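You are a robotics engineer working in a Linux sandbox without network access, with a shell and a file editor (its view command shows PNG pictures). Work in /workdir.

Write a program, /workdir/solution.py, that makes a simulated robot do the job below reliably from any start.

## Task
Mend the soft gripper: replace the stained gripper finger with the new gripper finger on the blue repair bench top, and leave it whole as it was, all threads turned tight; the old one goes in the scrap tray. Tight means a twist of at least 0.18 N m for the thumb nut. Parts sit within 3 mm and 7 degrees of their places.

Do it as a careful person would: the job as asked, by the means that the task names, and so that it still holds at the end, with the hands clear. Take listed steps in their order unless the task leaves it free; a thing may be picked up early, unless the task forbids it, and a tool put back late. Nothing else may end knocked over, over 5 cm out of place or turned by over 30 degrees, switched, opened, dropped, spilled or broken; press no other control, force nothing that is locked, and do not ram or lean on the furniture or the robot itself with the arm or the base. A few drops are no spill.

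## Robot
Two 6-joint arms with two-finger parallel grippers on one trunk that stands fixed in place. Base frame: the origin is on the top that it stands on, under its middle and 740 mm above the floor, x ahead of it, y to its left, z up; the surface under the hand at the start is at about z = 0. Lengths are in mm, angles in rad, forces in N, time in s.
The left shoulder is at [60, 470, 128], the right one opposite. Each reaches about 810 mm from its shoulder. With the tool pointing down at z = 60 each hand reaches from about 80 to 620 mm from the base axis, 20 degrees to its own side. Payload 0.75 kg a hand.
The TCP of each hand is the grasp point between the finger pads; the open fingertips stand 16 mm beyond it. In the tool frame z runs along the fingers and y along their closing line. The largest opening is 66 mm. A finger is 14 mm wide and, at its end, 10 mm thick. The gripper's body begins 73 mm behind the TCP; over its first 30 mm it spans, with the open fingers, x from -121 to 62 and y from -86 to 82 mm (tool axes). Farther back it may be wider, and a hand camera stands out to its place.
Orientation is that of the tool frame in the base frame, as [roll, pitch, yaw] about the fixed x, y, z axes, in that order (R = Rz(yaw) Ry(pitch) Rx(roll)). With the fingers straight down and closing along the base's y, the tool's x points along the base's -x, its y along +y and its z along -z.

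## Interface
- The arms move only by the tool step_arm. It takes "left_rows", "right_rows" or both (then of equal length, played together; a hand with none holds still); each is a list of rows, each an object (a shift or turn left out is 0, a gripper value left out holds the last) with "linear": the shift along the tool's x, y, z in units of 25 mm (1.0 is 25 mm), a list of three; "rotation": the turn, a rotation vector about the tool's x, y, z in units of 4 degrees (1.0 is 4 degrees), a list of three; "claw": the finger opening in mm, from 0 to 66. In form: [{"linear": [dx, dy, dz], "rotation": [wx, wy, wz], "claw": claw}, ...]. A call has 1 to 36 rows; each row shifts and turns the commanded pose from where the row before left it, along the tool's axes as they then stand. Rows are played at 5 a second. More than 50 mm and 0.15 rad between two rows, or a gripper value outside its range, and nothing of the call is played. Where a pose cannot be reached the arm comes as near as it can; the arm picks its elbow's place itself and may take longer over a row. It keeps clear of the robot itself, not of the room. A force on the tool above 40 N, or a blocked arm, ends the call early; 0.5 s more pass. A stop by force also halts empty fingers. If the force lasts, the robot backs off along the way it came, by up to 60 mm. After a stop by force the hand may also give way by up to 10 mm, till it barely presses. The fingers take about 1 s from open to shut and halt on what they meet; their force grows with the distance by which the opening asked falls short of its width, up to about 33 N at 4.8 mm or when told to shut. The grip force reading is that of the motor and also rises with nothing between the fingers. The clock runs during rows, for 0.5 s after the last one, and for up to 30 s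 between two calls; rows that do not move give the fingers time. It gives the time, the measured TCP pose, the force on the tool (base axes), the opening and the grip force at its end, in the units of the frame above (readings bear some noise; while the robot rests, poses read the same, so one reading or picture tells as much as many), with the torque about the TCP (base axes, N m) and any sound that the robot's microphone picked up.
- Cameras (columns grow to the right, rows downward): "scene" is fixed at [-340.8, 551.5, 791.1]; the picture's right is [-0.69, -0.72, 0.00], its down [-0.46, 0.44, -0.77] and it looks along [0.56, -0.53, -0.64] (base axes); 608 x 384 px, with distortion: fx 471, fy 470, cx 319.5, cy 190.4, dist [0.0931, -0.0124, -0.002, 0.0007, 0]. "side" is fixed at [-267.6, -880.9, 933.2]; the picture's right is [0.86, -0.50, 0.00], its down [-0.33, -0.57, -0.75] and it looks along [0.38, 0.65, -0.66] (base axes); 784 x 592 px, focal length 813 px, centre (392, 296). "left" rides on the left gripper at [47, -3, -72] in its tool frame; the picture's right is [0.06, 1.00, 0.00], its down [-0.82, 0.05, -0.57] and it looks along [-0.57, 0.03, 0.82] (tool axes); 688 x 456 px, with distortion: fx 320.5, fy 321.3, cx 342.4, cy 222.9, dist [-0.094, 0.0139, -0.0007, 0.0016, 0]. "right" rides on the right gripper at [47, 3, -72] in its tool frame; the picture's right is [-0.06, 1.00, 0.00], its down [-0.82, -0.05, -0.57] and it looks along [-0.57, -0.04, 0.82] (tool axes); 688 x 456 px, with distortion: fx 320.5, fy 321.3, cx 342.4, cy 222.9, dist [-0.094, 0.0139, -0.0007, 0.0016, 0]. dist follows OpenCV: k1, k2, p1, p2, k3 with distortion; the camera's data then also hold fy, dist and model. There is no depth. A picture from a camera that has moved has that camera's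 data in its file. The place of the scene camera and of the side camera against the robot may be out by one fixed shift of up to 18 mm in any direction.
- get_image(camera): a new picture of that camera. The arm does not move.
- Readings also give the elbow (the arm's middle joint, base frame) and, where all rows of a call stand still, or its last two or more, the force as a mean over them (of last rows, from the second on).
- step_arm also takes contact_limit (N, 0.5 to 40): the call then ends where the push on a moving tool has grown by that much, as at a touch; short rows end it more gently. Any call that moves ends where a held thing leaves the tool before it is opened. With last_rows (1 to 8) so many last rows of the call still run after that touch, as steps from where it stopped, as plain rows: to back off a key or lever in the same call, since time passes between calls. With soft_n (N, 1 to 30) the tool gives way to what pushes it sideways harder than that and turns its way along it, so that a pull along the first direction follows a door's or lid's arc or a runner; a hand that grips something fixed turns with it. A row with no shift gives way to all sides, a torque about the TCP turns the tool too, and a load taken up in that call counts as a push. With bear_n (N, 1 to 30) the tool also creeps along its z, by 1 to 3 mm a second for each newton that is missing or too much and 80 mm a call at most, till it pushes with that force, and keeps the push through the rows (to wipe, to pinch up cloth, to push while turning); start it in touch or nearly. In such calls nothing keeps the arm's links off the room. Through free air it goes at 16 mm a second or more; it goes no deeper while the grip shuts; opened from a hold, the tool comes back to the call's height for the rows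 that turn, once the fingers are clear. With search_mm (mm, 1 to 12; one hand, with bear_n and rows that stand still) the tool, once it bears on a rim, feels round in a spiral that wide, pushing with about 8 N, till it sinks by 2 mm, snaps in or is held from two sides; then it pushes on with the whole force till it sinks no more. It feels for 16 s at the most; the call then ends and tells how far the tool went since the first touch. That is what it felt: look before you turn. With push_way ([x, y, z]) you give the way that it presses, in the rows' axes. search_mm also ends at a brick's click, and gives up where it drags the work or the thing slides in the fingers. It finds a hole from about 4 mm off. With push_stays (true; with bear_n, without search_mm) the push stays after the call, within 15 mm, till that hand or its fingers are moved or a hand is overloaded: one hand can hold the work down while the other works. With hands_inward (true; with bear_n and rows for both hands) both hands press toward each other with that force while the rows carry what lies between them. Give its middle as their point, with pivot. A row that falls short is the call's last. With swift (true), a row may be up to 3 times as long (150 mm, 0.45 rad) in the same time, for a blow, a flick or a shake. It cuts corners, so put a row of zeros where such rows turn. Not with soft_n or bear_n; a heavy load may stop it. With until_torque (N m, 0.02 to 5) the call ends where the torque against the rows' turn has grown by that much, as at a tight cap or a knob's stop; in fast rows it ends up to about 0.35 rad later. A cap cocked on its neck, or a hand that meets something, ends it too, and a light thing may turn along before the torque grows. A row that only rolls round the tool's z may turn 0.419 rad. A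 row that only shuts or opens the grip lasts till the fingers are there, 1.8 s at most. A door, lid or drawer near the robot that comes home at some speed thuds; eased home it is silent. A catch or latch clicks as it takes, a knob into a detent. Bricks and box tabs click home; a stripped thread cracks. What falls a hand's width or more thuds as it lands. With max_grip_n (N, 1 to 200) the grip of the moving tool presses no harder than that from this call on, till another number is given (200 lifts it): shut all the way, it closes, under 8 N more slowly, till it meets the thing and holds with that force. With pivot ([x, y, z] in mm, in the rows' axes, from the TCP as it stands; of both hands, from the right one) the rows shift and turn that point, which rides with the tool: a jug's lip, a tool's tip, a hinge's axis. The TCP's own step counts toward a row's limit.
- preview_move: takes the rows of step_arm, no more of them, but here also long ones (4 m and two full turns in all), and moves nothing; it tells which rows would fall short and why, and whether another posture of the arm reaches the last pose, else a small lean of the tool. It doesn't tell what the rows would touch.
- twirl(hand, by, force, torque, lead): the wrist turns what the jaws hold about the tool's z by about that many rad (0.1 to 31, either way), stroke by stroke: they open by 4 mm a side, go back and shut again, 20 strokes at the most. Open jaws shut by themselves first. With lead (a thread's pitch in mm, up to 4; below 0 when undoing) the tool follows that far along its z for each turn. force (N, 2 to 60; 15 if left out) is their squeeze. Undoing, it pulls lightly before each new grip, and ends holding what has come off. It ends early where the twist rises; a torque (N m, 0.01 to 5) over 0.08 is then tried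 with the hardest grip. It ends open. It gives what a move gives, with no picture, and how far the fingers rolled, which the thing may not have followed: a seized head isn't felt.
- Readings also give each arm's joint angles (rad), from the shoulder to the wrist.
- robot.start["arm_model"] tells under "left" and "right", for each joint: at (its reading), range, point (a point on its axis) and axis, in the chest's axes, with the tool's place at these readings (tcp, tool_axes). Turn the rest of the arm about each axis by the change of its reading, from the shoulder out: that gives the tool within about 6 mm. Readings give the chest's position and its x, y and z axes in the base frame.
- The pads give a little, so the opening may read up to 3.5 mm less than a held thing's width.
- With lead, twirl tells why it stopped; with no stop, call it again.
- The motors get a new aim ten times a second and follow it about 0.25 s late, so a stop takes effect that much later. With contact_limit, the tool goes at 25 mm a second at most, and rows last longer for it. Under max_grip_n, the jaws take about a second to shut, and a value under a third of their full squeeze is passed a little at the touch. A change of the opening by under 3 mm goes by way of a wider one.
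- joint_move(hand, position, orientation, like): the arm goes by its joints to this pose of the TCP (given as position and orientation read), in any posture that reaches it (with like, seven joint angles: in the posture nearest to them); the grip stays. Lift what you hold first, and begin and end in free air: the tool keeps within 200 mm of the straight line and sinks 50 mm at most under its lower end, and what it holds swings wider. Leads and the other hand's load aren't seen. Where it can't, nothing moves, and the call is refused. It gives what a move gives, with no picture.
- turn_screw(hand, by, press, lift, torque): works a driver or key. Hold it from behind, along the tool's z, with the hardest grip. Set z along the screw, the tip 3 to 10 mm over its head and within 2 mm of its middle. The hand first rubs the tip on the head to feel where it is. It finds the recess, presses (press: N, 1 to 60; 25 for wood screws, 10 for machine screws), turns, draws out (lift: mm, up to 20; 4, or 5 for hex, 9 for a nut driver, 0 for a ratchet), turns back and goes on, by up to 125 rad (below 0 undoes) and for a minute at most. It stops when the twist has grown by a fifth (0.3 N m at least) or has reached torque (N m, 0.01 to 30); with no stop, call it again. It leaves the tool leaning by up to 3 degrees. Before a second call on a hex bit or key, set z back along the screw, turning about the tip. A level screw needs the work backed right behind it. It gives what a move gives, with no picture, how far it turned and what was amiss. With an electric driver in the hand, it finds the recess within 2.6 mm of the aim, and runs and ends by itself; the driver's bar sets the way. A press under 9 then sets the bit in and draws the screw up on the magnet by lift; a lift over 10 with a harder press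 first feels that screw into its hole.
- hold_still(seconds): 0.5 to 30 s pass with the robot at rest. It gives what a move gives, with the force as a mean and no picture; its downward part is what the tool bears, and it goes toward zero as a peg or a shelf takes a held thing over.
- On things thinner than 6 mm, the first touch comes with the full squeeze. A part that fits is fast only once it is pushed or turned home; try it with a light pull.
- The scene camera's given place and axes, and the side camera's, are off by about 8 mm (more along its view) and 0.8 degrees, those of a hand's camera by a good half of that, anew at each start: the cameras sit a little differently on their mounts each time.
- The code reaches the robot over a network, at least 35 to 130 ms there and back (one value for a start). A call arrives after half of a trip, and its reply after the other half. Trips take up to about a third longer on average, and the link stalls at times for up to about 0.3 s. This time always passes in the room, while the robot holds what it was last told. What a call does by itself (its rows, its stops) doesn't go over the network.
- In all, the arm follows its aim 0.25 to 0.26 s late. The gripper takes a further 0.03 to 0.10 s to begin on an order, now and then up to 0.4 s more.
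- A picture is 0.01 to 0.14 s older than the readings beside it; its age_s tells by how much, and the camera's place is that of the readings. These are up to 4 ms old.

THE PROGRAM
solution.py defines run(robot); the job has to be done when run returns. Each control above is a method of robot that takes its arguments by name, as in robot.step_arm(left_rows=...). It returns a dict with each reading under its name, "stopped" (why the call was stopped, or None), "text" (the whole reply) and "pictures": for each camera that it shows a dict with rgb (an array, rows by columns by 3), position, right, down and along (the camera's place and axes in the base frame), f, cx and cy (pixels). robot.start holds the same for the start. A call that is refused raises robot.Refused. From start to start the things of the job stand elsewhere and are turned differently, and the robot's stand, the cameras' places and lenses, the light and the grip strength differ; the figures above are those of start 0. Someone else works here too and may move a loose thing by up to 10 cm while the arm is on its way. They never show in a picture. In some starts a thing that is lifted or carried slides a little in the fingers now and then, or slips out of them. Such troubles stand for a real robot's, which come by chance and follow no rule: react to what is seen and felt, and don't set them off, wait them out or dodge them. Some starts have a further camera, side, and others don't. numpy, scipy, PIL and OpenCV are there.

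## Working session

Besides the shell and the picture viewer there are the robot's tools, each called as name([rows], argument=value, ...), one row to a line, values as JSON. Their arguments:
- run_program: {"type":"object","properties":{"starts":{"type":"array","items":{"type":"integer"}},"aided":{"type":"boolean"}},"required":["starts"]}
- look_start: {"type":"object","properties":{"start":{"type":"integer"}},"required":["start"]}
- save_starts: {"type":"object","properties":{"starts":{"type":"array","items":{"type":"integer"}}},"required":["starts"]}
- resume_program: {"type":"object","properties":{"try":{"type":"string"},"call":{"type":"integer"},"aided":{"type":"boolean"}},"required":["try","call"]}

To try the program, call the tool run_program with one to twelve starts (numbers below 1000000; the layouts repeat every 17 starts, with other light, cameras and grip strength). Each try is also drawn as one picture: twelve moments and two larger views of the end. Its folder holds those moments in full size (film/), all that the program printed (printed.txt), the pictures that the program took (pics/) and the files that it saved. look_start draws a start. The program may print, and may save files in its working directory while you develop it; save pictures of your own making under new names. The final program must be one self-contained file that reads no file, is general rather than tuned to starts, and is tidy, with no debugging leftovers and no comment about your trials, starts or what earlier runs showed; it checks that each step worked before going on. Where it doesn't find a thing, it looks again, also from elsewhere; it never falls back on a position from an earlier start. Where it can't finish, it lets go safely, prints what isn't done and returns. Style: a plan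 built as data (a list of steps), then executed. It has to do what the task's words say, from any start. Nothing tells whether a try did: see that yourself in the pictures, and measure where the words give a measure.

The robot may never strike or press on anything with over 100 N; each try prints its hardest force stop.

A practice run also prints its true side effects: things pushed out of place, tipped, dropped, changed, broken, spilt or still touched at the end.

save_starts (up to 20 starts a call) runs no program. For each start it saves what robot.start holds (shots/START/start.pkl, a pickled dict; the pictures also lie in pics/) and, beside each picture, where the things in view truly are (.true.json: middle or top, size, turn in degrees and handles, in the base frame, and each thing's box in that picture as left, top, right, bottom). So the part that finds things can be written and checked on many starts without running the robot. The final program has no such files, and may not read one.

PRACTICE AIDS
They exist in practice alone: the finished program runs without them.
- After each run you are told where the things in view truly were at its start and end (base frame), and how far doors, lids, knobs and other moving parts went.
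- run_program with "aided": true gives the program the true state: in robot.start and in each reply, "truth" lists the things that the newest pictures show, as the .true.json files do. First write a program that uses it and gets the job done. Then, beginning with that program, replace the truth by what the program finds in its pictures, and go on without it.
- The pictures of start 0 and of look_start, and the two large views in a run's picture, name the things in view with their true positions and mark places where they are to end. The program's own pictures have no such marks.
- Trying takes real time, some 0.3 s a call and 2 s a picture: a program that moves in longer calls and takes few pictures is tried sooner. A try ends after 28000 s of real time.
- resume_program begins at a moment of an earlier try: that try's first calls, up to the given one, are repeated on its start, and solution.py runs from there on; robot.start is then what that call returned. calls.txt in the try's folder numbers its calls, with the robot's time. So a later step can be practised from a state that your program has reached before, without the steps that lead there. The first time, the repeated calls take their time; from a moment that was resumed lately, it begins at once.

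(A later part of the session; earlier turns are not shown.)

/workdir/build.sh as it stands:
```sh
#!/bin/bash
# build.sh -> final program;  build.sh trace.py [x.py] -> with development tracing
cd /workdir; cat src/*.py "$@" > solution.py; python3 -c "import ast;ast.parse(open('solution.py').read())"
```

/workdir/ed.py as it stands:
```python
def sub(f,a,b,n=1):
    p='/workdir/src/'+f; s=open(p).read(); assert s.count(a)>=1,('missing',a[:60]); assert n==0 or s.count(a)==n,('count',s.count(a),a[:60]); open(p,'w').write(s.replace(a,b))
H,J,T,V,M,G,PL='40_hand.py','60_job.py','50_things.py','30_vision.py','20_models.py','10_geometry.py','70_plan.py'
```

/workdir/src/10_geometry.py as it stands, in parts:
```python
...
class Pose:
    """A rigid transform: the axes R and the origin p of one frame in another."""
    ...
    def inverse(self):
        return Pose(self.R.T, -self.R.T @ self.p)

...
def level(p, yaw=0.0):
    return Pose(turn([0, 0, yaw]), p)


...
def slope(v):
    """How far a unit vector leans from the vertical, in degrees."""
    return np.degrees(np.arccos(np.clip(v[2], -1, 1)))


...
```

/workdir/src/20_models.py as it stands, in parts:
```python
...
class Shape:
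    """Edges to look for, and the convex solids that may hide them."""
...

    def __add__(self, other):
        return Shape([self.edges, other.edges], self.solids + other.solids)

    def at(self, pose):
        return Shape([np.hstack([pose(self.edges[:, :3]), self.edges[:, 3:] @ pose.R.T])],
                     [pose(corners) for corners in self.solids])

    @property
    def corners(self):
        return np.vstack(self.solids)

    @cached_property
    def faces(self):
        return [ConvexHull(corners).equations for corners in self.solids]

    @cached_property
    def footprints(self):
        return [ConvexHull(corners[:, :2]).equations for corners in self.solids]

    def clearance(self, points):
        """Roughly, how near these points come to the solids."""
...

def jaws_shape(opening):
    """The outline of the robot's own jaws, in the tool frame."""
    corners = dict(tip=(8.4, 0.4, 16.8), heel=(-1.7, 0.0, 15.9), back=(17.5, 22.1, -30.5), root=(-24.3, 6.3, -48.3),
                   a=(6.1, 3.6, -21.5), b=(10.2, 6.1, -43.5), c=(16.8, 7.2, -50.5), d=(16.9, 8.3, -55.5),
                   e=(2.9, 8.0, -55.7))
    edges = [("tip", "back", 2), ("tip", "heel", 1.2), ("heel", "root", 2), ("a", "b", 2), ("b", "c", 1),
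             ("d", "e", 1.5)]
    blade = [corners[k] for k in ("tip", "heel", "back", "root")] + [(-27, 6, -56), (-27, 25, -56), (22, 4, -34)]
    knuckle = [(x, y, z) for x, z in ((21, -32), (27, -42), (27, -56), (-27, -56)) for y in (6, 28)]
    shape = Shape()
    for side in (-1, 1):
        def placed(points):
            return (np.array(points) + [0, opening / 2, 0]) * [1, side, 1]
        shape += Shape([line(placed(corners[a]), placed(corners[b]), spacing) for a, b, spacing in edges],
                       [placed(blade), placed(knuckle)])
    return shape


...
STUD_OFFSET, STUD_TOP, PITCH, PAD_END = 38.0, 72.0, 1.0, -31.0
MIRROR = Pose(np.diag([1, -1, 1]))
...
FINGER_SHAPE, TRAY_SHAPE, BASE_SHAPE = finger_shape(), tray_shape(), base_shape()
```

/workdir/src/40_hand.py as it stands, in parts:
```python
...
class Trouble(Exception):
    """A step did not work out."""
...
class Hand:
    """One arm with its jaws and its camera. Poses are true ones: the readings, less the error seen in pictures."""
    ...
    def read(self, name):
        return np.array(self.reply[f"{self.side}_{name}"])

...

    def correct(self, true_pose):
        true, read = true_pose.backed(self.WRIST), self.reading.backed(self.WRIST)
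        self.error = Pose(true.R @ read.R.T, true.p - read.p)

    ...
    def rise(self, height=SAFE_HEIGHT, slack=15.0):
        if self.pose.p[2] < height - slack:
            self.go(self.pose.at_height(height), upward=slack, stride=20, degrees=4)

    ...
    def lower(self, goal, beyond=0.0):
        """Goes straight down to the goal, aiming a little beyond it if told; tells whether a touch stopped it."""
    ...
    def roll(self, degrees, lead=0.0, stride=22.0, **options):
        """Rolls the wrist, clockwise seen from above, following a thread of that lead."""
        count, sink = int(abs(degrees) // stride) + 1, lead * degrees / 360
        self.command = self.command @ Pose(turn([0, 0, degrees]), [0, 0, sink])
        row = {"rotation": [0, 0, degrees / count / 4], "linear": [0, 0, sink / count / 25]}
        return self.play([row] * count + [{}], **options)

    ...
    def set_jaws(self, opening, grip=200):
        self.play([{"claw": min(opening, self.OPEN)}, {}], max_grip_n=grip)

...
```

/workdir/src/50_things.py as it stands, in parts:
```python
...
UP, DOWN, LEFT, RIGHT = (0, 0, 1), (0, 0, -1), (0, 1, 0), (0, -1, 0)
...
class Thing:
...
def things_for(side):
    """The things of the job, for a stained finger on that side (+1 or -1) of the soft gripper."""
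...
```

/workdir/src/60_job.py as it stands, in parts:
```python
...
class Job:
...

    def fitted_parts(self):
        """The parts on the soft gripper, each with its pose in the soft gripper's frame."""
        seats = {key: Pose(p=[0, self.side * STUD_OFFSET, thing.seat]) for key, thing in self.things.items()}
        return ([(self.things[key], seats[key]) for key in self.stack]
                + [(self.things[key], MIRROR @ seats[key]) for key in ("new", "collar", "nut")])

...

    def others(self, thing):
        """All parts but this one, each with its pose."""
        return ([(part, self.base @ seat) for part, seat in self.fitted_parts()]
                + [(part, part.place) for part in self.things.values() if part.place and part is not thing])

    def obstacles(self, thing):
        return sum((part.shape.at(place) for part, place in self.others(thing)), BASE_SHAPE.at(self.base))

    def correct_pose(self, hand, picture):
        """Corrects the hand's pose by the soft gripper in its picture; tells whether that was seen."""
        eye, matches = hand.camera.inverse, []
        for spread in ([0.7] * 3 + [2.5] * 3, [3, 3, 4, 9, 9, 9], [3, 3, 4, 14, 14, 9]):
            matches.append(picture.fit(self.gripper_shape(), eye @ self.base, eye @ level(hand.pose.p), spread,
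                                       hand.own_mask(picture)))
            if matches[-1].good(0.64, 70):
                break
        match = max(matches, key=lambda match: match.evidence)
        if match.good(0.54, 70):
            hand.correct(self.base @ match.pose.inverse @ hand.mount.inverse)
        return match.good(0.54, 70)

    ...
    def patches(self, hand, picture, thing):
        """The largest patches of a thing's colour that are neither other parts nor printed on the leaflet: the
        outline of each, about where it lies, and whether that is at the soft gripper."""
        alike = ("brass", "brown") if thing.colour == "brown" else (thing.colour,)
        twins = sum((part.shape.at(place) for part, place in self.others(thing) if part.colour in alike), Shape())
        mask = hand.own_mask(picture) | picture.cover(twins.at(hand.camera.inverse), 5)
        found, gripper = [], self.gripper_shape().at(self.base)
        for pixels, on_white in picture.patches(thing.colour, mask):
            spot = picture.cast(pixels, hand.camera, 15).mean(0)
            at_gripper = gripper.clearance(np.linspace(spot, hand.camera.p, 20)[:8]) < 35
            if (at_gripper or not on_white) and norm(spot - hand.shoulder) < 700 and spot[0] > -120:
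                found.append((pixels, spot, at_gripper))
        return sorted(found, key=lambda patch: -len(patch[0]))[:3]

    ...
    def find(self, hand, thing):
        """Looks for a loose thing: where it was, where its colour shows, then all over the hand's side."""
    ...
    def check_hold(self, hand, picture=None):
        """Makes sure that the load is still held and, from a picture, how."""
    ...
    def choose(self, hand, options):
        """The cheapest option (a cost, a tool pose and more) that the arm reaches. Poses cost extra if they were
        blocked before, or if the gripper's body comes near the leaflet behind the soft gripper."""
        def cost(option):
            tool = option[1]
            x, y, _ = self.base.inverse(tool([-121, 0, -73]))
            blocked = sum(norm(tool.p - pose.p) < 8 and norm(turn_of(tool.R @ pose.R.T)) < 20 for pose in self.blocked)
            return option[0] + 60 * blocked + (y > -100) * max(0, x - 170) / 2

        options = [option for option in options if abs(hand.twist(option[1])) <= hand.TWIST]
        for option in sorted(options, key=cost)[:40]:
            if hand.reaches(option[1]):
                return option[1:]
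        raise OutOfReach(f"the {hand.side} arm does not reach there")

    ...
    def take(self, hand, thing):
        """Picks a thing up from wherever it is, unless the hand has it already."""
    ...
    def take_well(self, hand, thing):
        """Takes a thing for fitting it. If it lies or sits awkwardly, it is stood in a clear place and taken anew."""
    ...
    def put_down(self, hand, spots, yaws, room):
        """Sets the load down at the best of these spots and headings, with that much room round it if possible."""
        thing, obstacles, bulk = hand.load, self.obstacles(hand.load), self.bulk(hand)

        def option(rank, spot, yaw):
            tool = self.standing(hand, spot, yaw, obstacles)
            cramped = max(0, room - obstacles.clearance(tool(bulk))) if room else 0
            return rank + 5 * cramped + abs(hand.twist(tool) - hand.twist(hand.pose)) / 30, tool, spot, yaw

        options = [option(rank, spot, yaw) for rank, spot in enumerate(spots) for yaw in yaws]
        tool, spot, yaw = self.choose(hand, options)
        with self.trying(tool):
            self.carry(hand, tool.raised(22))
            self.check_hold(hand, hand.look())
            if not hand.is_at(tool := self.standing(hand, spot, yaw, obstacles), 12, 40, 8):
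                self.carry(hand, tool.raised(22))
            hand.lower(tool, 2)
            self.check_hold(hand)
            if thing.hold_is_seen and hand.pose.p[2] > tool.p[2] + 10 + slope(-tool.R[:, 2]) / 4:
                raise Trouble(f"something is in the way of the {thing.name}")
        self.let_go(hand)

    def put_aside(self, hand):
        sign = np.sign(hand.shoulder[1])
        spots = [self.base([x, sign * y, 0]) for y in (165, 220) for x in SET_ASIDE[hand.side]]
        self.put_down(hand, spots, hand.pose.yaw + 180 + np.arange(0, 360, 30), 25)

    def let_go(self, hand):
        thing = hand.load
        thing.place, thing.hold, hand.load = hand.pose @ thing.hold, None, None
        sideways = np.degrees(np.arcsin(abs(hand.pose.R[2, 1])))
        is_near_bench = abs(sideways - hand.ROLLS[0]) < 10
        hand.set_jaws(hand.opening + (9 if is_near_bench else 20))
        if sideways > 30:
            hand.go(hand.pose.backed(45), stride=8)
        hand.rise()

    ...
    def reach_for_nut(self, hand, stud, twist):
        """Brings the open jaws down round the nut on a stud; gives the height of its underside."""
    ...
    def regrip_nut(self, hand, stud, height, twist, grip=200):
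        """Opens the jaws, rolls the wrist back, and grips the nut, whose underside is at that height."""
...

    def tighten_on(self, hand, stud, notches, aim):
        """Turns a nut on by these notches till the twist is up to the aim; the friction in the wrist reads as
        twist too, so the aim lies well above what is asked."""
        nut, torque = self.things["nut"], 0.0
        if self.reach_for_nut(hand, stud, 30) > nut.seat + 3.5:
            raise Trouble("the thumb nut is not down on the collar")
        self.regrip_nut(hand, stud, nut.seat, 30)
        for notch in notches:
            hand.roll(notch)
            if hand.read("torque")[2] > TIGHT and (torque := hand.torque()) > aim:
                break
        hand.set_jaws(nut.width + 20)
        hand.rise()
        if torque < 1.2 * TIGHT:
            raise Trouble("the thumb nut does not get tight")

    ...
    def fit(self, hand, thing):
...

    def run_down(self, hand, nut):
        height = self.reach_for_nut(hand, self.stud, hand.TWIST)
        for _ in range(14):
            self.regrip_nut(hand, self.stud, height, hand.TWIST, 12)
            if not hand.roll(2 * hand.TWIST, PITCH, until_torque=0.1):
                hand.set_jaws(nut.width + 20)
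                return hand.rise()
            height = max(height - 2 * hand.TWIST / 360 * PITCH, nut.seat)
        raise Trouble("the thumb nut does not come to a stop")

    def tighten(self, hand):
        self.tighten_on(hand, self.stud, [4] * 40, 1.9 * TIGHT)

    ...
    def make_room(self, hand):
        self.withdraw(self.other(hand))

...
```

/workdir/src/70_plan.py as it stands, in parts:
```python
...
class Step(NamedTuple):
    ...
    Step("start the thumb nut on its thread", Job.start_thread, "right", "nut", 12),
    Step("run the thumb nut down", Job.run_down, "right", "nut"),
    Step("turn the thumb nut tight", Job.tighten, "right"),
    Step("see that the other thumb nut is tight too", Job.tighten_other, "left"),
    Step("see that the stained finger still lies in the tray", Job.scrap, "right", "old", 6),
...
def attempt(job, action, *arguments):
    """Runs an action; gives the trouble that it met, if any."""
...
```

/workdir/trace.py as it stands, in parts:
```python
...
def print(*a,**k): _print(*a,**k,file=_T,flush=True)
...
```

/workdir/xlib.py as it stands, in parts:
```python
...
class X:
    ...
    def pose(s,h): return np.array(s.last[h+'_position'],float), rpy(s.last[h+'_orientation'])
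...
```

```bash
cd /workdir && python3 - <<'EOF'
exec(open('ed.py').read())
s=open('src/60_job.py').read()
a=s.index('    def fitted_parts(self):'); b=s.index('    def others(self, thing):')
s=s[:a]+'''    def seated(self, keys, side=Pose()):
        """These parts, each with the pose that it has on the stud, in the soft gripper's frame."""
        return [(self.things[key], side @ Pose(p=[0, self.side * STUD_OFFSET, self.things[key].seat])) for key in keys]

    def sound_parts(self):
        """The parts on the side that needs no mending."""
        return self.seated(("new", "collar", "nut"), MIRROR)

    def fitted_parts(self):
        return self.seated(self.stack) + self.sound_parts()

    def gripper_shape(self):
        return assembled(self.fitted_parts(), BASE_SHAPE)

    def landmarks(self):
        """The soft gripper without the edges of the parts being worked on, which have play or are halfway on."""
        return Shape([assembled(self.sound_parts(), BASE_SHAPE).edges], self.gripper_shape().solids)

'''+s[b:]
open('src/60_job.py','w').write(s)
sub(M,'''def jaws_shape(opening):''','''def assembled(parts, shape=Shape()):
    """A shape with those of some things added, each thing given with its pose."""
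    return sum((thing.shape.at(pose) for thing, pose in parts), shape)


def jaws_shape(opening):''')
sub(J,"sum((part.shape.at(place) for part, place in self.others(thing)), BASE_SHAPE.at(self.base))","assembled(self.others(thing), BASE_SHAPE.at(self.base))")
sub(J,"sum((part.shape.at(place) for part, place in self.others(thing) if part.colour in alike), Shape())","assembled((part, place) for part, place in self.others(thing) if part.colour in alike)")
sub(J,'''picture.fit(self.gripper_shape(), eye @ self.base, eye @ level(hand.pose.p), spread,
''','''picture.fit(self.landmarks(), eye @ self.base, eye @ level(hand.pose.p), spread,
''')
sub(J,'''    def run_down(self, hand, nut):
        height = self.reach_for_nut(hand, self.stud, hand.TWIST)
        for _ in range(14):
            self.regrip_nut(hand, self.stud, height, hand.TWIST, 12)
            if not hand.roll(2 * hand.TWIST, PITCH, until_torque=0.1):
                hand.set_jaws(nut.width + 20)
                return hand.rise()
            height = max(height - 2 * hand.TWIST / 360 * PITCH, nut.seat)
        raise Trouble("the thumb nut does not come to a stop")

    def tighten(self, hand):
''','''    def screw_down(self, hand, nut):
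        self.run_down(hand, nut)
''')
sub(J,'''    def tighten_on(self, hand''','''    def run_down(self, hand, nut):
        """Screws the nut on with a light grip till it resists."""
        height = self.reach_for_nut(hand, self.stud, hand.TWIST)
        for _ in range(14):
            self.regrip_nut(hand, self.stud, height, hand.TWIST, 12)
            if not hand.roll(2 * hand.TWIST, PITCH, until_torque=0.1):
                hand.set_jaws(nut.width + 20)
                return hand.rise()
            height = max(height - 2 * hand.TWIST / 360 * PITCH, nut.seat)
        raise Trouble("the thumb nut does not come to a stop")

    def tighten_on(self, hand''')
sub(PL,'''    Step("run the thumb nut down", Job.run_down, "right", "nut"),
    Step("turn the thumb nut tight", Job.tighten, "right"),
''','''    Step("screw the thumb nut down tight", Job.screw_down, "right", "nut", 6),
''')
EOF
awk 'length>120{print FILENAME": "$0}' src/*.py
cat > x.py <<'EOF'
RESUME=('023_start113',11)
def EXPERIMENT(job):
    h=job.hands['left']; R=_R; job.things['new']=th=things_for(-1)['new']
    def tr():
        r2=R.get_image(camera='left')
        return [(t['centre'],t['yaw'],t['tilt']) for t in (r2.get('truth') or []) if t['name']=='gripper finger' and t['centre'][2]<35][:1]
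    job.make_room(h)
    lg=Job.let_go
    def let_go(j,h): Hand.ROLLS=(52,75); lg(j,h)
    Job.let_go=let_go
    for i in range(8):
        try:
            job.take_well(h,th)
            ups=th.ups; th.ups=[(LEFT,RIGHT,LEFT)[i%3]]; Hand.ROLLS=(78,75)
            try: job.put_aside(h)
            finally: th.ups=ups; Hand.ROLLS=(52,75)
            job.find(h,th); print('  LAID',i,_R.n,tr())
            for _ in range(3):
                job.take(h,th)
                if th.is_well_held: break
                job.put_aside(h); job.find(h,th); print('  RIGHTED',i,_R.n,tr())
        except Trouble as e:
            print('  ',e); attempt(job,Job.recover,h)
EOF
./build.sh trace.py x.py
```

```text
(no output)
```

resume_program(try="023_start113", call=113, aided=true)

```text
start 113: the program ran to its end; ended at 972 s after 507 calls; force stops 0; side effects: none; picture: runs/027_start113/film.png
truly, at the start (base frame, mm): gripper finger middle [138.0, 37.0, 40.0], turned 90.0 degrees; gripper finger middle [41.0, 224.0, 10.0], turned -180.0 degrees; clamp collar middle [182.0, 38.0, 57.0], turned -90.0 degrees; clamp collar middle [182.0, -38.0, 57.0], turned -90.0 degrees; thumb nut middle [182.0, 38.0, 72.0], turned -90.0 degrees; thumb nut middle [182.0, -38.0, 72.0], turned -90.0 degrees; stained gripper finger middle [138.0, -37.0, 40.0], turned -90.0 degrees; grip scrap top [120.0, -280.0, 4.0], turned -90.0 degrees; leaflet middle [391.0, 344.0, 133.0], turned -87.0 degrees; scrap tray middle [120.0, -280.0, 15.0], turned -90.0 degrees
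truly, at the end (base frame, mm): gripper finger middle [138.0, 37.0, 40.0], turned 90.0 degrees; gripper finger middle [122.0, 184.0, 17.0], turned -152.0 degrees; clamp collar middle [182.0, 38.0, 57.0], turned -90.0 degrees; clamp collar middle [206.0, -167.0, 7.0], turned -180.0 degrees; thumb nut middle [182.0, 38.0, 72.0], turned -90.0 degrees; thumb nut middle [338.0, -168.0, 8.0], turned -138.0 degrees; stained gripper finger middle [125.0, -280.0, 14.0], turned -90.0 degrees; grip scrap top [120.0, -280.0, 4.0], turned -90.0 degrees; scrap tray middle [120.0, -280.0, 15.0], turned -90.0 degrees; leaflet middle [430.0, 344.0, 133.0], turned -79.0 degrees
  RIGHTED 7 604 [([122.0, 184.0, 17.0], -152.0, 90)]
```

```bash
cd /workdir && grep -v "^   " runs/027_start113/trace.txt | cut -c1-150; grep -n "STOP" runs/027_start113/trace.txt | cut -c1-150
```

```text
  LAID 0 144 [([118.0, 177.0, 9.0], -135.0, 90)]
  RIGHTED 0 172 [([141.0, 158.0, 9.0], -8.0, 90)]
  the new finger is no longer in the jaws
  LAID 1 334 [([121.0, 232.0, 10.0], 110.0, 180)]
  the new finger is no longer in the jaws
  the new finger is no longer in the jaws
  LAID 7 573 [([130.0, 247.0, 10.0], 111.0, 180)]
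  RIGHTED 7 604 [([122.0, 184.0, 17.0], -152.0, 90)]
80:      STOP 189 stopped in row 12 (left hand): the held thing left the tool; the commanded pose is now the measured one
299:      STOP 395 stopped in row 4 (left hand): the force on the tool changed by as much as was asked; the commanded pose now lies on the row's line,
355:      STOP 446 stopped in row 12 (left hand): the held thing left the tool; the commanded pose is now the measured one
443:      STOP 527 stopped in row 19 (left hand): the held thing left the tool; the commanded pose is now the measured one
539:      STOP 617 stopped in row 6 (left hand): the force on the tool changed by as much as was asked; the commanded pose now lies on the row's line,
```

```bash
cd /workdir && cat runs/027_start113/trace.txt | sed -E 's/ +/ /g; s/\[ /[/g; s/ \]/]/g; s/(0\.[0-9]+\/[0-9]+ ){3,}/.. /' | grep -v "shift\|TEXT\|unreach\|jaws [1-9]\|settle\|sight" | cut -c1-170 | sed -n 1,150p
```

```text
 116 219s locate new finger .. [40.4 218.5 8.5] -90.6 tilt 0.8 true [([41.0, 224.0, 10.0], -90.0, 0)]
 118 222s locate new finger .. [36.1 212.8 7.8] -90.2 tilt 0.0 true [([41.0, 224.0, 10.0], -90.0, 0)]
 119 222s grasp [35. 165.3 17.8] yaw -90 lean 0 open 52 room 40.7
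 123 231s locate new finger .. [37.6 222.9 12.1] -90.6 tilt 0.4 true [([41.0, 224.0, 10.0], -90.0, 0)]
 124 231s grasp [36. 175.4 21.8] yaw -91 lean 0 open 52 room 44.5
 127 237s lower l [36. 175.4 21.8] gap [-0.6 0.9 -0.7] [0.2 0.1 0.2] F[0. -0.1 2.5] Tz0.04 w52.0/0
 128 239s jaws 0 [36.5 174.9 21.3] F[-1.5 0.3 11.] Tz-0.03 w31.3/33
 130 240s locate new finger 0.83/87 [37.8 224.1 28.7] -89.3 tilt 0.5 hold [0.2 0.2 -0.6] [0. 0.6] true [([42.0, 226.0, 27.0], -88.0, 0)]
 136 252s locate new finger 0.78/87 [142.6 160.8 92.1] -120.0 tilt 77.5 hold [0.4 0.1 -0.6] [-0.2 1.] true [([149.0, 163.0, 100.0], 256.0, 81)]
 137 254s lower l [105.9 121.5 66.9] gap [1.1 1.4 -1.6] [0.1 0.3 0.] F[0.2 0.2 1.1] Tz0.05 w31.3/33
 144 266s locate new finger .. [116.3 169.6 7.6] -135.6 tilt 90.3 true [([118.0, 177.0, 9.0], -45.0, 90)]
 LAID 0 144 [([118.0, 177.0, 9.0], -135.0, 90)]
 148 270s locate new finger .. [116.3 169.8 8.] -135.5 tilt 90.2 true [([118.0, 177.0, 9.0], -45.0, 90)]
 149 270s grasp [83.3 137.3 33.6] yaw -135 lean 0 open 40 room 38.0
 153 278s locate new finger .. [114.8 169.2 6.5] -135.7 tilt 88.2 true [([118.0, 177.0, 9.0], -45.0, 90)]
 154 278s grasp [81.5 136.8 31.1] yaw -136 lean 0 open 41 room 39.4
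 157 285s lower l [81.5 136.8 31.1] gap [0.1 0.8 -0.] [-0. 0.1 -0.1] F[-1. 0.1 1.4] Tz0.02 w40.1/0
 158 286s jaws 0 [80.6 135.9 31.] F[-1. 0. 4.3] Tz0.01 w19.6/33
 160 288s locate new finger 0.85/46 [111.7 169.7 27.2] -134.6 tilt 88.1 hold [-0.8 -10.5 14.3] [-0.2 -57.3] true [([117.0, 178.0, 30.0], -45.0, 90)]
 165 298s locate new finger 0.75/45 [138.5 157.3 43.9] -4.3 tilt 36.2 hold [-0.3 -10.4 14.1] [-0.3 -57.3] true [([138.0, 161.0, 60.0], 2.0, 34)]
 166 301s lower l [187.8 165.3 26.3] gap [0.8 -0.2 -1.] [0.3 0. 0.] F[0. -0.6 1.] Tz-0.08 w19.6/33
 172 312s locate new finger .. [145.1 156. 7.] -6.2 tilt 93.1 true [([141.0, 158.0, 9.0], 82.0, 90)]
 RIGHTED 0 172 [([141.0, 158.0, 9.0], -8.0, 90)]
 174 312s locate new finger .. [144.6 156.1 7.5] -6.2 tilt 93.0 true [([141.0, 158.0, 9.0], 82.0, 90)]
 175 312s grasp [190.5 151.2 33.7] yaw -6 lean 0 open 42 room 21.2
 179 318s locate new finger .. [139.8 152.3 6.3] -8.6 tilt 92.7 true [([141.0, 158.0, 9.0], 82.0, 90)]
 180 318s grasp [185.1 145.4 33.6] yaw -9 lean 0 open 42 room 15.9
 183 325s lower l [185.1 145.4 33.6] gap [0.3 0.8 -0.8] [-0.1 -0.3 0.2] F[-0.4 -0.6 2.] Tz0.02 w41.5/0
 184 326s jaws 0 [184.9 144.9 33.9] F[0.7 -0.6 5.6] Tz0.04 w19.8/33
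 186 328s locate new finger 0.77/46 [137.8 153.2 29.7] -7.5 tilt 92.5 hold [1.8 -9.5 14.5] [-1.8 -57.2] true [([141.0, 160.0, 31.0], 84.0, 90)]
 STOP 189 stopped in row 12 (left hand): the held thing left the tool; the commanded pose is now the measured one
 the left hand was stopped on its way
 the new finger is no longer in the jaws
 196 344s locate new finger .. [135.6 130.5 3.2] -7.5 tilt 89.9 true [([131.0, 138.0, 9.0], 82.0, 90)]
 198 346s locate new finger .. [128.4 132.5 7.7] -8.3 tilt 94.3 true [([131.0, 138.0, 9.0], 82.0, 90)]
 199 346s grasp [174.1 125.9 33.8] yaw -8 lean 0 open 42 room 10.1
 203 352s locate new finger .. [128.6 131.4 8.3] -9.2 tilt 87.0 true [([131.0, 138.0, 9.0], 82.0, 90)]
 204 352s grasp [174.3 124. 34.1] yaw -9 lean 0 open 42 room 10.4
 207 359s lower l [174.3 124. 34.1] gap [-0.1 -0.4 -1.2] [0. 0.1 -0.2] F[0. 0. 1.4] Tz0.02 w42.9/0
 208 360s jaws 0 [174.6 124.9 34.9] F[-0.6 0.9 6.1] Tz-0.03 w19.8/34
 210 362s locate new finger 0.82/45 [125.6 131.5 29.5] -8.1 tilt 87.4 hold [2.3 -10.8 14.] [-0.2 -57.2] true [([130.0, 139.0, 29.0], 83.0, 90)]
 217 368s locate new finger 0.52/43 NONE 1 true [([88.0, 156.0, 43.0], 11.0, 37)]
 217 368s locate new finger .. [136.6 116.9 22.7] 99.1 tilt 33.1 hold [6. -11.2 20.] [3.3 -57.] true [([88.0, 156.0, 43.0], 11.0, 37)]
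 221 376s lower l [89.3 214.9 81.6] gap [1. 0.2 -0.4] [0.1 0. 0.] F[0.9 0.2 0.8] Tz-0.14 w18.8/33
 227 385s locate new finger .. [31.3 164.6 9.7] -11.5 tilt 179.5 true [([35.0, 176.0, 10.0], 168.0, 180)]
 229 388s locate new finger .. [28.3 162.1 10.8] -11.5 tilt 179.6 true [([35.0, 176.0, 10.0], 168.0, 180)]
 230 388s grasp [75. 153.6 20.4] yaw -11 lean 0 open 52 room 13.4
 234 394s locate new finger .. [29.4 166.8 11.9] -13.3 tilt 178.7 true [([35.0, 176.0, 10.0], 168.0, 180)]
 235 394s grasp [75.9 156.9 20.5] yaw -13 lean 0 open 52 room 13.5
 238 400s lower l [75.9 156.9 20.5] gap [-0.4 -0.3 -0.4] [-0. -0. 0.2] F[-0.4 0.6 1.7] Tz0.05 w51.7/0
 239 402s jaws 0 [76.3 157.3 20.9] F[0.5 -0.5 6.9] Tz0.00 w30.8/33
 241 403s locate new finger 0.82/83 [28.4 167.6 31.2] -13.2 tilt 178.2 hold [2.2 -0.2 19.6] [1.6 -1.] true [([34.0, 176.0, 29.0], 168.0, 179)]
 248 413s locate new finger 0.83/84 [137.7 156.1 88.6] -14.8 tilt 103.6 hold [2.4 -0.2 20.] [1.4 -1.] true [([137.0, 165.0, 98.0], 160.0, 102)]
 249 416s lower l [188.3 155.4 62.2] gap [-0.2 -0.1 -0.4] [0.2 -0. -0.2] F[-0.1 -0.2 1.2] Tz0.00 w30.8/34
 255 427s locate new finger .. [149.3 190.4 8.] 3.6 tilt 92.1 true [([151.0, 197.0, 9.0], 93.0, 90)]
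 256 427s grasp [195.2 193.4 34.6] yaw 4 lean 0 open 41 room 45.6
 260 432s locate new finger .. [149.9 191.6 7.5] 2.4 tilt 87.2 true [([151.0, 197.0, 9.0], 93.0, 90)]
 261 432s grasp [196. 193.5 33.7] yaw 2 lean 0 open 42 room 44.7
 265 440s lower l [196. 193.5 33.7] gap [0.8 -2. 1.8] [-0.2 -0.2 0.] F[-0.2 -0.2 1.8] Tz-0.01 w41.1/0
 266 441s jaws 0 [195.1 195.8 31.5] F[0.2 1.4 1.7] Tz-0.02 w19.5/33
 268 443s locate new finger 0.82/42 [148. 191.5 30.5] 3.9 tilt 87.6 hold [1.4 -10.9 11.4] [-0.9 -57.2] true [([150.0, 198.0, 31.0], 94.0, 90)]
 273 448s locate new finger 0.84/43 [137. 159.5 35.3] 15.1 tilt 35.0 hold [3. -10.9 10.8] [-0.6 -57.2] true [([139.0, 163.0, 45.0], 21.0, 35)]
 274 451s lower l [186.5 179. 24.2] gap [0.1 0. -0.2] [-0.2 -0.3 0.1] F[-0.3 0.4 1.3] Tz0.00 w19.5/33
 280 460s locate new finger .. [141.9 145.2 9.7] 5.7 tilt 84.2 true [([142.0, 154.0, 9.0], 95.0, 90)]
 281 460s grasp [188. 149.7 35.5] yaw 6 lean 0 open 43 room 19.6
 285 466s locate new finger .. [140. 147.8 7.7] 4.4 tilt 87.5 true [([142.0, 154.0, 9.0], 95.0, 90)]
 286 466s grasp [186. 151.2 34.2] yaw 4 lean 0 open 41 room 21.5
 290 474s lower l [186. 151.2 34.2] gap [1.5 1.1 0.1] [0.1 0.1 0.1] F[1. 0.5 1.6] Tz0.03 w40.9/0
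 291 475s jaws 0 [184.5 150.3 33.8] F[1.1 -0.8 6.] Tz0.02 w19.6/33
 293 477s locate new finger 0.84/46 [139.1 146.4 27.9] 4.2 tilt 88.2 hold [0.4 -10.5 14.2] [0.6 -57.3] true [([142.0, 153.0, 29.0], 94.0, 90)]
 298 483s locate new finger 0.82/44 [136.3 159.5 38.2] 16.0 tilt 36.0 hold [2.2 -10.5 13.1] [0.6 -57.3] true [([137.0, 163.0, 48.0], 21.0, 35)]
 299 485s lower l [184.7 181.4 27.4] gap [0.6 0. 0.8] [0.1 -0.4 -0.2] F[0.3 0.4 1.3] Tz0.00 w19.6/33
 305 495s locate new finger .. [140.8 166.3 9.1] 23.7 tilt 4.0 true [([141.0, 174.0, 10.0], 23.0, 0)]
 306 495s grasp [184.5 185.1 17.5] yaw 24 lean 4 open 52 room 34.5
 310 501s locate new finger .. [139.3 169.4 8.9] 22.0 tilt 1.7 true [([141.0, 174.0, 10.0], 23.0, 0)]
 311 501s grasp [183.6 186.4 18.1] yaw 22 lean 2 open 52 room 31.4
 315 509s lower l [183.6 186.4 18.1] gap [0.9 -1.5 0.6] [0. -0.1 0.1] F[-1.1 -0.6 4.2] Tz0.00 w51.3/0
 316 511s jaws 0 [182.6 189. 16.6] F[-1. 1.4 6.1] Tz0.00 w31.2/33
 318 512s locate new finger 0.73/83 [136.4 170.1 29.6] 23.1 tilt 0.9 hold [2.8 -0.2 -2.6] [-1.1 -0.6] true [([140.0, 176.0, 30.0], 25.0, 1)]
 325 522s locate new finger 0.87/85 [137.5 155.6 93.8] -8.7 tilt 77.9 hold [3.5 -0.2 -2.6] [-0.9 -0.9] true [([137.0, 164.0, 103.0], -8.0, 80)]
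 326 525s lower l [189.6 157.5 66.9] gap [1.5 -1.9 2.2] [-0.3 -0.1 0.] F[-1.2 -0.3 1.6] Tz0.06 w31.2/33
 332 536s locate new finger .. [118.3 225.4 8.9] 20.5 tilt 177.2 true [([121.0, 232.0, 10.0], 200.0, 180)]
 334 539s locate new finger .. [119.9 222.9 10.5] 20.8 tilt 178.8 true [([121.0, 232.0, 10.0], 200.0, 180)]
 LAID 1 334 [([121.0, 232.0, 10.0], 110.0, 180)]
 336 539s locate new finger .. [119.8 222.8 12.1] 20.5 tilt 177.4 true [([121.0, 232.0, 10.0], 200.0, 180)]
 337 539s grasp [163.9 240.4 18.9] yaw 21 lean 0 open 52 room 65.6
 341 546s locate new finger .. [118.9 228. 11.2] 18.8 tilt 177.5 true [([121.0, 232.0, 10.0], 200.0, 180)]
 342 546s grasp [163.5 244.2 18.1] yaw 19 lean 0 open 52 room 69.1
 345 552s lower l [163.5 244.2 18.1] gap [0.5 -0.1 -0.] [0.4 -0.1 -0.] F[0.3 -0.8 1.8] Tz0.02 w51.9/0
 346 554s jaws 0 [163.2 245.6 17.] F[0.4 -0.2 2.5] Tz-0.04 w30.8/33
 348 555s locate new finger 0.72/82 [117.1 226.8 32.8] 20.0 tilt 178.0 hold [3.5 -0. 17.4] [2.3 0.] true [([120.0, 232.0, 32.0], 202.0, 180)]
 354 566s locate new finger 0.76/83 [135. 157.7 82.8] 80.3 tilt 105.2 hold [3.2 -0.1 17.6] [1.9 -0.] true [([138.0, 170.0, 80.0], 263.0, 106)]
 the left hand was stopped on its way
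 361 578s locate new finger 0.72/83 [158.3 160.8 80.3] 79.0 tilt 179.9 hold [3.1 0.1 18.] [-0.1 0.1] true [([161.0, 166.0, 79.0], 260.0, 178)]
 367 586s locate new finger 0.73/85 [87.8 157.3 83.4] 78.0 tilt 105.5 hold [2.6 -0.1 18.4] [-0.7 -0.] true [([91.0, 169.0, 80.0], 264.0, 106)]
 the left hand was stopped on its way
 374 598s locate new finger 0.69/82 [146.8 159.6 74.4] 78.2 tilt 176.8 hold [2.2 0.1 18.9] [-3.1 0.1] true [([150.0, 166.0, 73.0], 259.0, 175)]
 381 606s locate new finger 0.64/82 NONE 1 true [([133.0, 227.0, 78.0], 260.0, 106)]
 381 606s locate new finger .. [130.7 215.3 81.6] 68.5 tilt 105.1 hold [0.7 -0.1 21.1] [-9.5 -0.1] true [([133.0, 227.0, 78.0], 260.0, 106)]
 the left hand was stopped on its way
 388 618s locate new finger 0.73/84 [153.1 178.3 68.] 77.9 tilt 171.1 hold [1. 0. 20.8] [-9.2 0.] true [([156.0, 183.0, 67.0], 259.0, 170)]
 393 625s locate new finger 0.75/82 [136.3 156.8 83.3] 69.1 tilt 105.7 hold [0.5 0. 21.2] [-8.9 0.] true [([139.0, 170.0, 80.0], 258.0, 107)]
 394 627s lower l [165.6 202.3 62.2] gap [7.3 3.8 -7.1] [1.2 0.8 1.7] F[-3.4 1.1 5.2] Tz-0.02 w30.8/33
 STOP 395 stopped in row 4 (left hand): the force on the tool changed by as much as was asked; the commanded pose now lies on the row's line, as far along as the tool got
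 396 630s lower l [165.6 202.3 62.2] gap [1.1 1.6 2.4] [-0.4 -1.3 -0.3] F[-5.2 0.6 15.7] Tz-0.15 w30.8/33
 402 644s locate new finger .. [95.8 201.4 7.2] 103.4 tilt 89.9 true [([98.0, 208.0, 9.0], 193.0, 90)]
 404 646s locate new finger .. [97. 198.4 6.8] 103.7 tilt 90.2 true [([98.0, 208.0, 9.0], 193.0, 90)]
 405 646s grasp [85.9 243.4 32.] yaw -76 lean 0 open 40 room 65.0
 409 654s locate new finger .. [94.1 199.1 4.3] 102.0 tilt 90.7 true [([98.0, 208.0, 9.0], 193.0, 90)]
 410 654s grasp [84.8 243.4 33.8] yaw -78 lean 0 open 40 room 67.4
 413 661s lower l [84.8 243.4 33.8] gap [-0.3 -0.1 0.1] [0.1 -0. -0.2] F[-0.9 -0.1 1.6] Tz0.04 w39.7/0
 414 662s jaws 0 [85. 244.1 32.6] F[0.6 0.3 0.9] Tz0.00 w19.5/33
 416 664s locate new finger 0.86/112 [96.3 197.9 38.3] 102.3 tilt 89.7 hold [-0.8 10. 12.] [-0.1 57.3] true [([101.0, 207.0, 39.0], 188.0, 89)]
 422 672s locate new finger 0.91/112 [89.4 159.5 36.2] 115.7 tilt 37.1 hold [-0.6 10. 12.5] [0.1 57.3] true [([101.0, 168.0, 45.0], 122.0, 34)]
 423 674s lower l [58.6 199.6 28.2] gap [0. -0.1 -0.5] [-0.1 -0. -0.1] F[-0.3 0.4 0.6] Tz0.09 w19.5/33
 429 687s locate new finger .. [105.1 160.7 5.5] 108.7 tilt 90.4 true [([107.0, 170.0, 9.0], 198.0, 90)]
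 430 687s grasp [90.3 204.7 30.5] yaw -71 lean 0 open 40 room 41.5
 434 695s locate new finger .. [108.4 145. 0.] 107.1 tilt 85.1 true [([107.0, 170.0, 9.0], 198.0, 90)]
 435 695s grasp [95.2 188.3 29.4] yaw -73 lean 0 open 43 room 40.4
 439 704s lower l [95.2 188.3 29.4] gap [0.2 1. 0.] [0.1 -0.1 0.4] F[-0.3 -0.9 1.7] Tz0.00 w42.6/0
 440 705s jaws 0 [95.3 187.4 28.9] F[0.6 -0.7 6.2] Tz0.02 w19.8/34
 442 706s locate new finger 0.73/169 [111.1 148.1 39.3] 107.4 tilt 80.4 hold [2.3 12.3 9.] [-3.2 56.5] true [([109.0, 172.0, 43.0], 194.0, 89)]
 STOP 446 stopped in row 12 (left hand): the held thing left the tool; the commanded pose is now the measured one
 the left hand was stopped on its way
 the new finger is no longer in the jaws
 453 726s locate new finger .. [142.2 187.1 6.9] 112.0 tilt 90.0 true [([142.0, 195.0, 9.0], 202.0, 90)]
 454 726s grasp [124.8 230.1 32.] yaw -68 lean 0 open 40 room 49.6
 458 734s locate new finger .. [139.3 188. 3.3] 110.5 tilt 90.5 true [([142.0, 195.0, 9.0], 202.0, 90)]
 459 734s grasp [123.5 230. 33.8] yaw -69 lean 0 open 40 room 53.4
 462 740s lower l [123.5 230. 33.8] gap [0.8 0.5 -0.5] [0.3 -0.2 0.2] F[0.6 -0.3 2.1] Tz0.02 w39.5/0
 463 742s jaws 0 [122.5 230. 33.7] F[-0.7 1. 2.1] Tz0.02 w19.6/33
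 465 743s locate new finger 0.78/112 [139.7 186.6 38.6] 109.5 tilt 89.9 hold [-0.6 10. 12.8] [-0.8 57.3] true [([143.0, 194.0, 41.0], 198.0, 89)]
 470 752s locate new finger 0.82/113 [135.9 160.2 47.5] 62.8 tilt 37.6 hold [-0.4 9.9 13.4] [-0.8 57.3] true [([145.0, 169.0, 56.0], 70.0, 35)]
 471 755s lower l [151.8 206.5 30.9] gap [0.3 0.2 0.1] [-0.2 -0.2 0.2] F[0. -0.1 1.6] Tz0.01 w19.7/33
 478 771s locate new finger .. [158. 161.3 -3.2] 57.5 tilt 93.3 true [([153.0, 166.0, 9.0], 147.0, 90)]
 479 771s grasp [182.9 200.4 22.] yaw 57 lean 0 open 42 room 33.0
 483 778s locate new finger .. [147.8 163.3 7.6] 55.5 tilt 97.5 true [([153.0, 166.0, 9.0], 147.0, 90)]
 484 778s grasp [173.8 201.4 34.1] yaw 56 lean 0 open 44 room 45.1
 488 786s lower l [173.8 201.4 34.1] gap [0.5 -0.3 -0.6] [0.2 0. 0.] F[-1.2 -0.2 1.4] Tz0.05 w44.4/0
 489 787s jaws 0 [173.3 202.3 33.9] F[-0.2 -1. 4.2] Tz0.05 w19.7/33
 491 788s locate new finger 0.86/84 [146. 162.9 28.9] 56.9 tilt 96.0 hold [2.1 -8.3 15.6] [-2.9 -56.9] true [([151.0, 167.0, 31.0], 145.0, 89)]
 502 798s locate new finger 0.90/81 [85.1 159.8 38.1] 8.8 tilt 43.9 hold [4.3 -8.5 13.9] [-2.9 -56.9] true [([86.0, 163.0, 47.0], 14.0, 35)]
 503 800s lower l [140.1 174.1 27.8] gap [-0.5 -0.6 -0.6] [0.3 -0.1 0.5] F[-0.2 -0.9 2.] Tz0.00 w19.6/34
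 509 811s locate new finger .. [90.5 164.2 8.8] 13.9 tilt 1.2 true [([93.0, 175.0, 10.0], 13.0, 0)]
 510 811s grasp [136.9 174.9 17.6] yaw 14 lean 1 open 52 room 30.8
 514 817s locate new finger .. [89.4 167.6 10.9] 12.1 tilt 1.8 true [([93.0, 175.0, 10.0], 13.0, 0)]
 515 817s grasp [136.1 176.8 19.6] yaw 12 lean 2 open 52 room 32.5
 518 823s lower l [136.1 176.8 19.6] gap [-0.3 0.6 -1.1] [-0. -0.2 -0.2] F[1.8 -0.7 2.2] Tz-0.02 w51.6/0
 519 824s jaws 0 [136.6 176.7 20.2] F[0. 0.4 10.] Tz0.01 w31.3/34
 521 826s locate new finger 0.76/85 [88.5 167.4 30.4] 11.7 tilt 1.5 hold [2.3 -0.2 0.1] [-0.6 -1.2] true [([93.0, 175.0, 29.0], 13.0, 0)]
```

```bash
cd /workdir && python3 - <<'EOF'
exec(open('ed.py').read())
sub(H,'''    def correct(self, true_pose):''','''    @property
    def side_lean(self):
        """How far the closing line is from level, in degrees."""
        return abs(90 - slope(self.pose.R[:, 1]))

    def correct(self, true_pose):''')
sub(J,'''            hand.lower(tool, 2)
            self.check_hold(hand)
            if thing.hold_is_seen''','''            on_edge = abs(hand.side_lean - hand.ROLLS[0]) < 10  # then it has to touch down, or it tips back
            hand.lower(tool, 18 if on_edge else 2)
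            self.check_hold(hand)
            if thing.hold_is_seen''')
sub(J,'''in the way of the {thing.name}")
        self.let_go(hand)
''','''in the way of the {thing.name}")
        self.let_go(hand, 9 if on_edge else 20)
''')
sub(J,"def let_go(self, hand):","def let_go(self, hand, spare=20):")
sub(J,'''        sideways = np.degrees(np.arcsin(abs(hand.pose.R[2, 1])))
        is_near_bench = abs(sideways - hand.ROLLS[0]) < 10
        hand.set_jaws(hand.opening + (9 if is_near_bench else 20))
        if sideways > 30:
''','''        hand.set_jaws(hand.opening + spare)
        if hand.side_lean > 30:
''')
sub(J,'''or if the gripper's body comes near the leaflet behind the soft gripper."""''','''or if the hand's body or the wrist comes near the leaflet behind the soft gripper."""''')
sub(J,'''            x, y, _ = self.base.inverse(tool([-121, 0, -73]))
''','''            x, y, _ = self.base.inverse(tool([(-121, 0, -73), (0, 0, -1.7 * hand.WRIST)])).T
''')
sub(J,"(y > -100) * max(0, x - 170) / 2","max(0, *(y > -100) * (x - 170)) / 2")
s=open('x.py').read()
s=s.replace("""    lg=Job.let_go
    def let_go(j,h): Hand.ROLLS=(52,75); lg(j,h)
    Job.let_go=let_go
""","""    lv=Thing.levelling
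    def levelling(t,hold):
        if t.ups!=[UP]: Hand.ROLLS=(72,75)
        r=lv(t,hold); Hand.ROLLS=(52,75); return r
    Thing.levelling=levelling
""").replace("; Hand.ROLLS=(78,75)","")
open('x.py','w').write(s)
EOF
./build.sh trace.py x.py; awk 'length>120{print FILENAME": "$0}' src/*.py
```

```text
(no output)
```

resume_program(try="023_start113", call=113, aided=true)

```text
start 113: the program ran to its end; ended at 838 s after 408 calls; force stops 0; side effects: none; picture: runs/028_start113/film.png
truly, at the start (base frame, mm): gripper finger middle [138.0, 37.0, 40.0], turned 90.0 degrees; gripper finger middle [41.0, 224.0, 10.0], turned -180.0 degrees; clamp collar middle [182.0, 38.0, 57.0], turned -90.0 degrees; clamp collar middle [182.0, -38.0, 57.0], turned -90.0 degrees; thumb nut middle [182.0, 38.0, 72.0], turned -90.0 degrees; thumb nut middle [182.0, -38.0, 72.0], turned -90.0 degrees; stained gripper finger middle [138.0, -37.0, 40.0], turned -90.0 degrees; grip scrap top [120.0, -280.0, 4.0], turned -90.0 degrees; leaflet middle [391.0, 344.0, 133.0], turned -87.0 degrees; scrap tray middle [120.0, -280.0, 15.0], turned -90.0 degrees
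truly, at the end (base frame, mm): gripper finger middle [138.0, 37.0, 40.0], turned 90.0 degrees; gripper finger middle [174.0, 268.0, 10.0], turned -34.0 degrees; clamp collar middle [182.0, 38.0, 57.0], turned -90.0 degrees; clamp collar middle [206.0, -167.0, 7.0], turned -180.0 degrees; thumb nut middle [182.0, 38.0, 72.0], turned -90.0 degrees; thumb nut middle [338.0, -168.0, 8.0], turned -138.0 degrees; stained gripper finger middle [125.0, -280.0, 14.0], turned -90.0 degrees; grip scrap top [120.0, -280.0, 4.0], turned -90.0 degrees; scrap tray middle [120.0, -280.0, 15.0], turned -90.0 degrees; leaflet middle [397.0, 347.0, 133.0], turned -86.0 degrees
  the new finger is no longer in the jaws
```

```bash
cd /workdir && cat runs/028_start113/trace.txt | sed -E 's/ +/ /g; s/\[ /[/g; s/ \]/]/g; s/(0\.[0-9]+\/[0-9]+ ){3,}/.. /' | grep "^ [a-zA-Z]\|hold\|lower" | grep -v TEXT | awk '!/lower/ || p {print} {p=/hold/}' | cut -c1-165
```

```text
 130 240s locate new finger 0.83/87 [37.4 221.5 28.5] -89.9 tilt 0.5 hold [0.4 0.1 -1.2] [0.6 0.2] true [([41.0, 225.0, 30.0], -89.0, 0)]
 136 251s locate new finger 0.76/87 [141.6 160.8 81.2] -121.0 tilt 72.2 hold [0.8 -0.1 -1.3] [0.6 0.6] true [([147.0, 163.0, 91.0], 247.0, 75)]
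 137 254s lower l [105.7 121.4 57.2] gap [0.2 0.7 -2.1] [0.1 0.2 -0.1] F[0.7 1.1 1.1] Tz0.05 w31.2/33
 LAID 0 144 [([116.0, 179.0, 9.0], -139.0, 90)]
 160 287s locate new finger 0.84/46 [109.7 171.6 26.6] -139.3 tilt 87.6 hold [-2. -10.4 14.5] [-0. -57.3] true [([115.0, 180.0, 30.0], -52.0, 89)]
 STOP 162 stopped in row 6 (left hand): the held thing left the tool; the commanded pose is now the measured one
 the left hand was stopped on its way
 the new finger is no longer in the jaws
 182 323s locate new finger 0.90/48 [152.6 199.4 27.9] -127.4 tilt 91.7 hold [-2.9 -9.5 16.4] [-1. -57.3] true [([155.0, 207.0, 32.0], -38.0, 90)]
 187 333s locate new finger 0.90/48 [137.4 159.3 42.9] 2.9 tilt 39.3 hold [-2.3 -9.5 16.2] [-1. -57.3] true [([136.0, 161.0, 60.0], 9.0, 35)]
 188 337s lower l [184.7 172.3 12.2] gap [0.1 0.3 -1.4] [0.6 -0.7 -0.1] F[-0.9 1.7 6.3] Tz-0.04 w19.6/33
 206 363s locate new finger 0.82/85 [138.6 165.3 31.5] 8.8 tilt 1.4 hold [3.3 -0.1 -2.8] [-0.5 0.3] true [([142.0, 170.0, 37.0], 10.0, 0)]
 the new finger has slipped out
 the new finger is no longer in the jaws
 STOP 209 stopped in row 3 (left hand): the held thing left the tool; the commanded pose is now the measured one
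 229 392s locate new finger 0.76/82 [129.2 207.7 30.2] 14.0 tilt 1.0 hold [3.9 -0.5 -3.9] [-0.2 0.] true [([132.0, 212.0, 36.0], 15.0, 0)]
 234 404s locate new finger 0.77/82 [140.6 159. 77.9] -109.0 tilt 72.8 hold [4.1 -0.5 -3.8] [-0.2 -0.] true [([149.0, 165.0, 87.0], -88.0, 75)]
 235 407s lower l [115.3 111.6 57.2] gap [0.2 -0.3 -0.7] [0. 0.2 -0.] F[-0.2 0. 0.7] Tz0.08 w31.7/33
 LAID 2 242 [([122.0, 178.0, 9.0], -125.0, 90)]
 the new finger has slipped out
 the new finger is no longer in the jaws
 STOP 259 stopped in row 2 (left hand): the held thing left the tool; the commanded pose is now the measured one
 278 471s locate new finger 0.85/47 [114.5 165.4 28.] -123.4 tilt 91.1 hold [-3.1 -9.7 15.4] [-0.7 -57.3] true [([120.0, 173.0, 29.0], -35.0, 89)]
 284 482s locate new finger 0.90/47 [138.4 158.2 36.9] 7.7 tilt 39.0 hold [-2.5 -9.7 15.2] [-0.8 -57.3] true [([139.0, 159.0, 51.0], 14.0, 35)]
 STOP 285 stopped in row 11 (left hand): the force on the tool changed by as much as was asked; the commanded pose now lies on the row's line, as far along as the to
 303 512s locate new finger 0.80/83 [135.9 165.5 31.3] 12.1 tilt 0.6 hold [3.7 -0.2 -3.7] [-0.9 0.] true [([140.0, 170.0, 35.0], 13.0, 0)]
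 STOP 308 stopped in row 11 (left hand): the held thing left the tool; the commanded pose is now the measured one
 the left hand was stopped on its way
 the new finger is no longer in the jaws
 328 542s locate new finger 0.78/81 [128.8 209.5 31.5] 4.4 tilt 0.9 hold [4.8 -0.1 -3.3] [-0.5 -0.3] true [([132.0, 213.0, 35.0], 5.0, 0)]
 333 550s locate new finger 0.82/81 [137.1 157.3 81.4] -26.6 tilt 72.1 hold [4.8 0. -2.9] [-0.2 -0.] true [([138.0, 166.0, 95.0], -27.0, 74)]
 334 553s lower l [187.9 141. 57.2] gap [1. -0.4 0.6] [0.2 -0.5 0.] F[0.4 0.3 0.8] Tz-0.03 w31.2/33
 LAID 4 340 [([161.0, 192.0, 17.0], -11.0, 90)]
 355 582s locate new finger 0.78/44 [154.7 186.3 34.9] -9.9 tilt 88.1 hold [2.3 10.3 14.] [2. 57.2] true [([160.0, 193.0, 38.0], 75.0, 90)]
 360 593s locate new finger 0.83/45 [141.6 161.1 48.9] -130.4 tilt 35.9 hold [4.1 10.4 12.6] [2. 57.3] true [([152.0, 168.0, 52.0], 233.0, 36)]
 STOP 361 stopped in row 11 (left hand): the force on the tool changed by as much as was asked; the commanded pose now lies on the row's line, as far along as the to
 RIGHTED 4 368 [([143.0, 172.0, 10.0], 141.0, 0)]
 394 647s locate new finger 0.77/86 [44.4 175. 28.4] -135.0 tilt 1.1 hold [-0.5 0.1 -1.3] [0.7 0.1] true [([51.0, 184.0, 28.0], 226.0, 0)]
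 402 658s locate new finger 0.74/86 [91.7 158. 83.9] -135.7 tilt 73.1 hold [-0.2 -0. -1.1] [1.1 -0.] true [([99.0, 165.0, 93.0], 225.0, 76)]
 403 660s lower l [47.9 131.9 57.2] gap [1. 0. 0.5] [0. 0.2 0.1] F[-0.7 0.6 0.3] Tz0.07 w30.9/33
 LAID 5 410 [([71.0, 186.0, 9.0], -152.0, 90)]
 426 701s locate new finger 0.86/89 [64.7 177.7 28.3] -153.1 tilt 83.9 hold [-1. -11.6 13.3] [1.7 -56.9] true [([71.0, 185.0, 27.0], -63.0, 90)]
 432 714s locate new finger 0.91/88 [138. 158.2 37.] 8.4 tilt 31.3 hold [-0.7 -11.6 13.4] [1.7 -56.9] true [([138.0, 161.0, 49.0], 16.0, 34)]
 STOP 433 stopped in row 11 (left hand): the force on the tool changed by as much as was asked; the commanded pose now lies on the row's line, as far along as the to
 RIGHTED 5 439 [([143.0, 168.0, 10.0], -76.0, 0)]
 453 744s locate new finger 0.74/83 [138.4 164.7 29.2] 13.7 tilt 0.8 hold [4. -0.3 -2.7] [-0.3 -0.7] true [([142.0, 169.0, 31.0], 15.0, 0)]
 462 758s locate new finger 0.75/82 [92.3 159.2 80.6] -136.5 tilt 73.5 hold [4.2 -0.2 -2.5] [-0.2 -1.] true [([100.0, 166.0, 89.0], 227.0, 76)]
 463 761s lower l [45.3 128.4 57.2] gap [0.3 -0. -0.7] [0.2 0.3 -0.] F[0.9 1.2 1.6] Tz0.01 w31.1/33
 LAID 6 470 [([85.0, 189.0, 9.0], -156.0, 90)]
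 487 803s locate new finger 0.91/94 [80.1 175.9 28.7] -156.5 tilt 96.7 hold [-1.3 -8.2 16.1] [-1.9 -56.9] true [([84.0, 186.0, 28.0], -64.0, 90)]
 STOP 490 stopped in row 12 (left hand): the held thing left the tool; the commanded pose is now the measured one
 the left hand was stopped on its way
 the new finger is no longer in the jaws
 the left arm does not reach there
```

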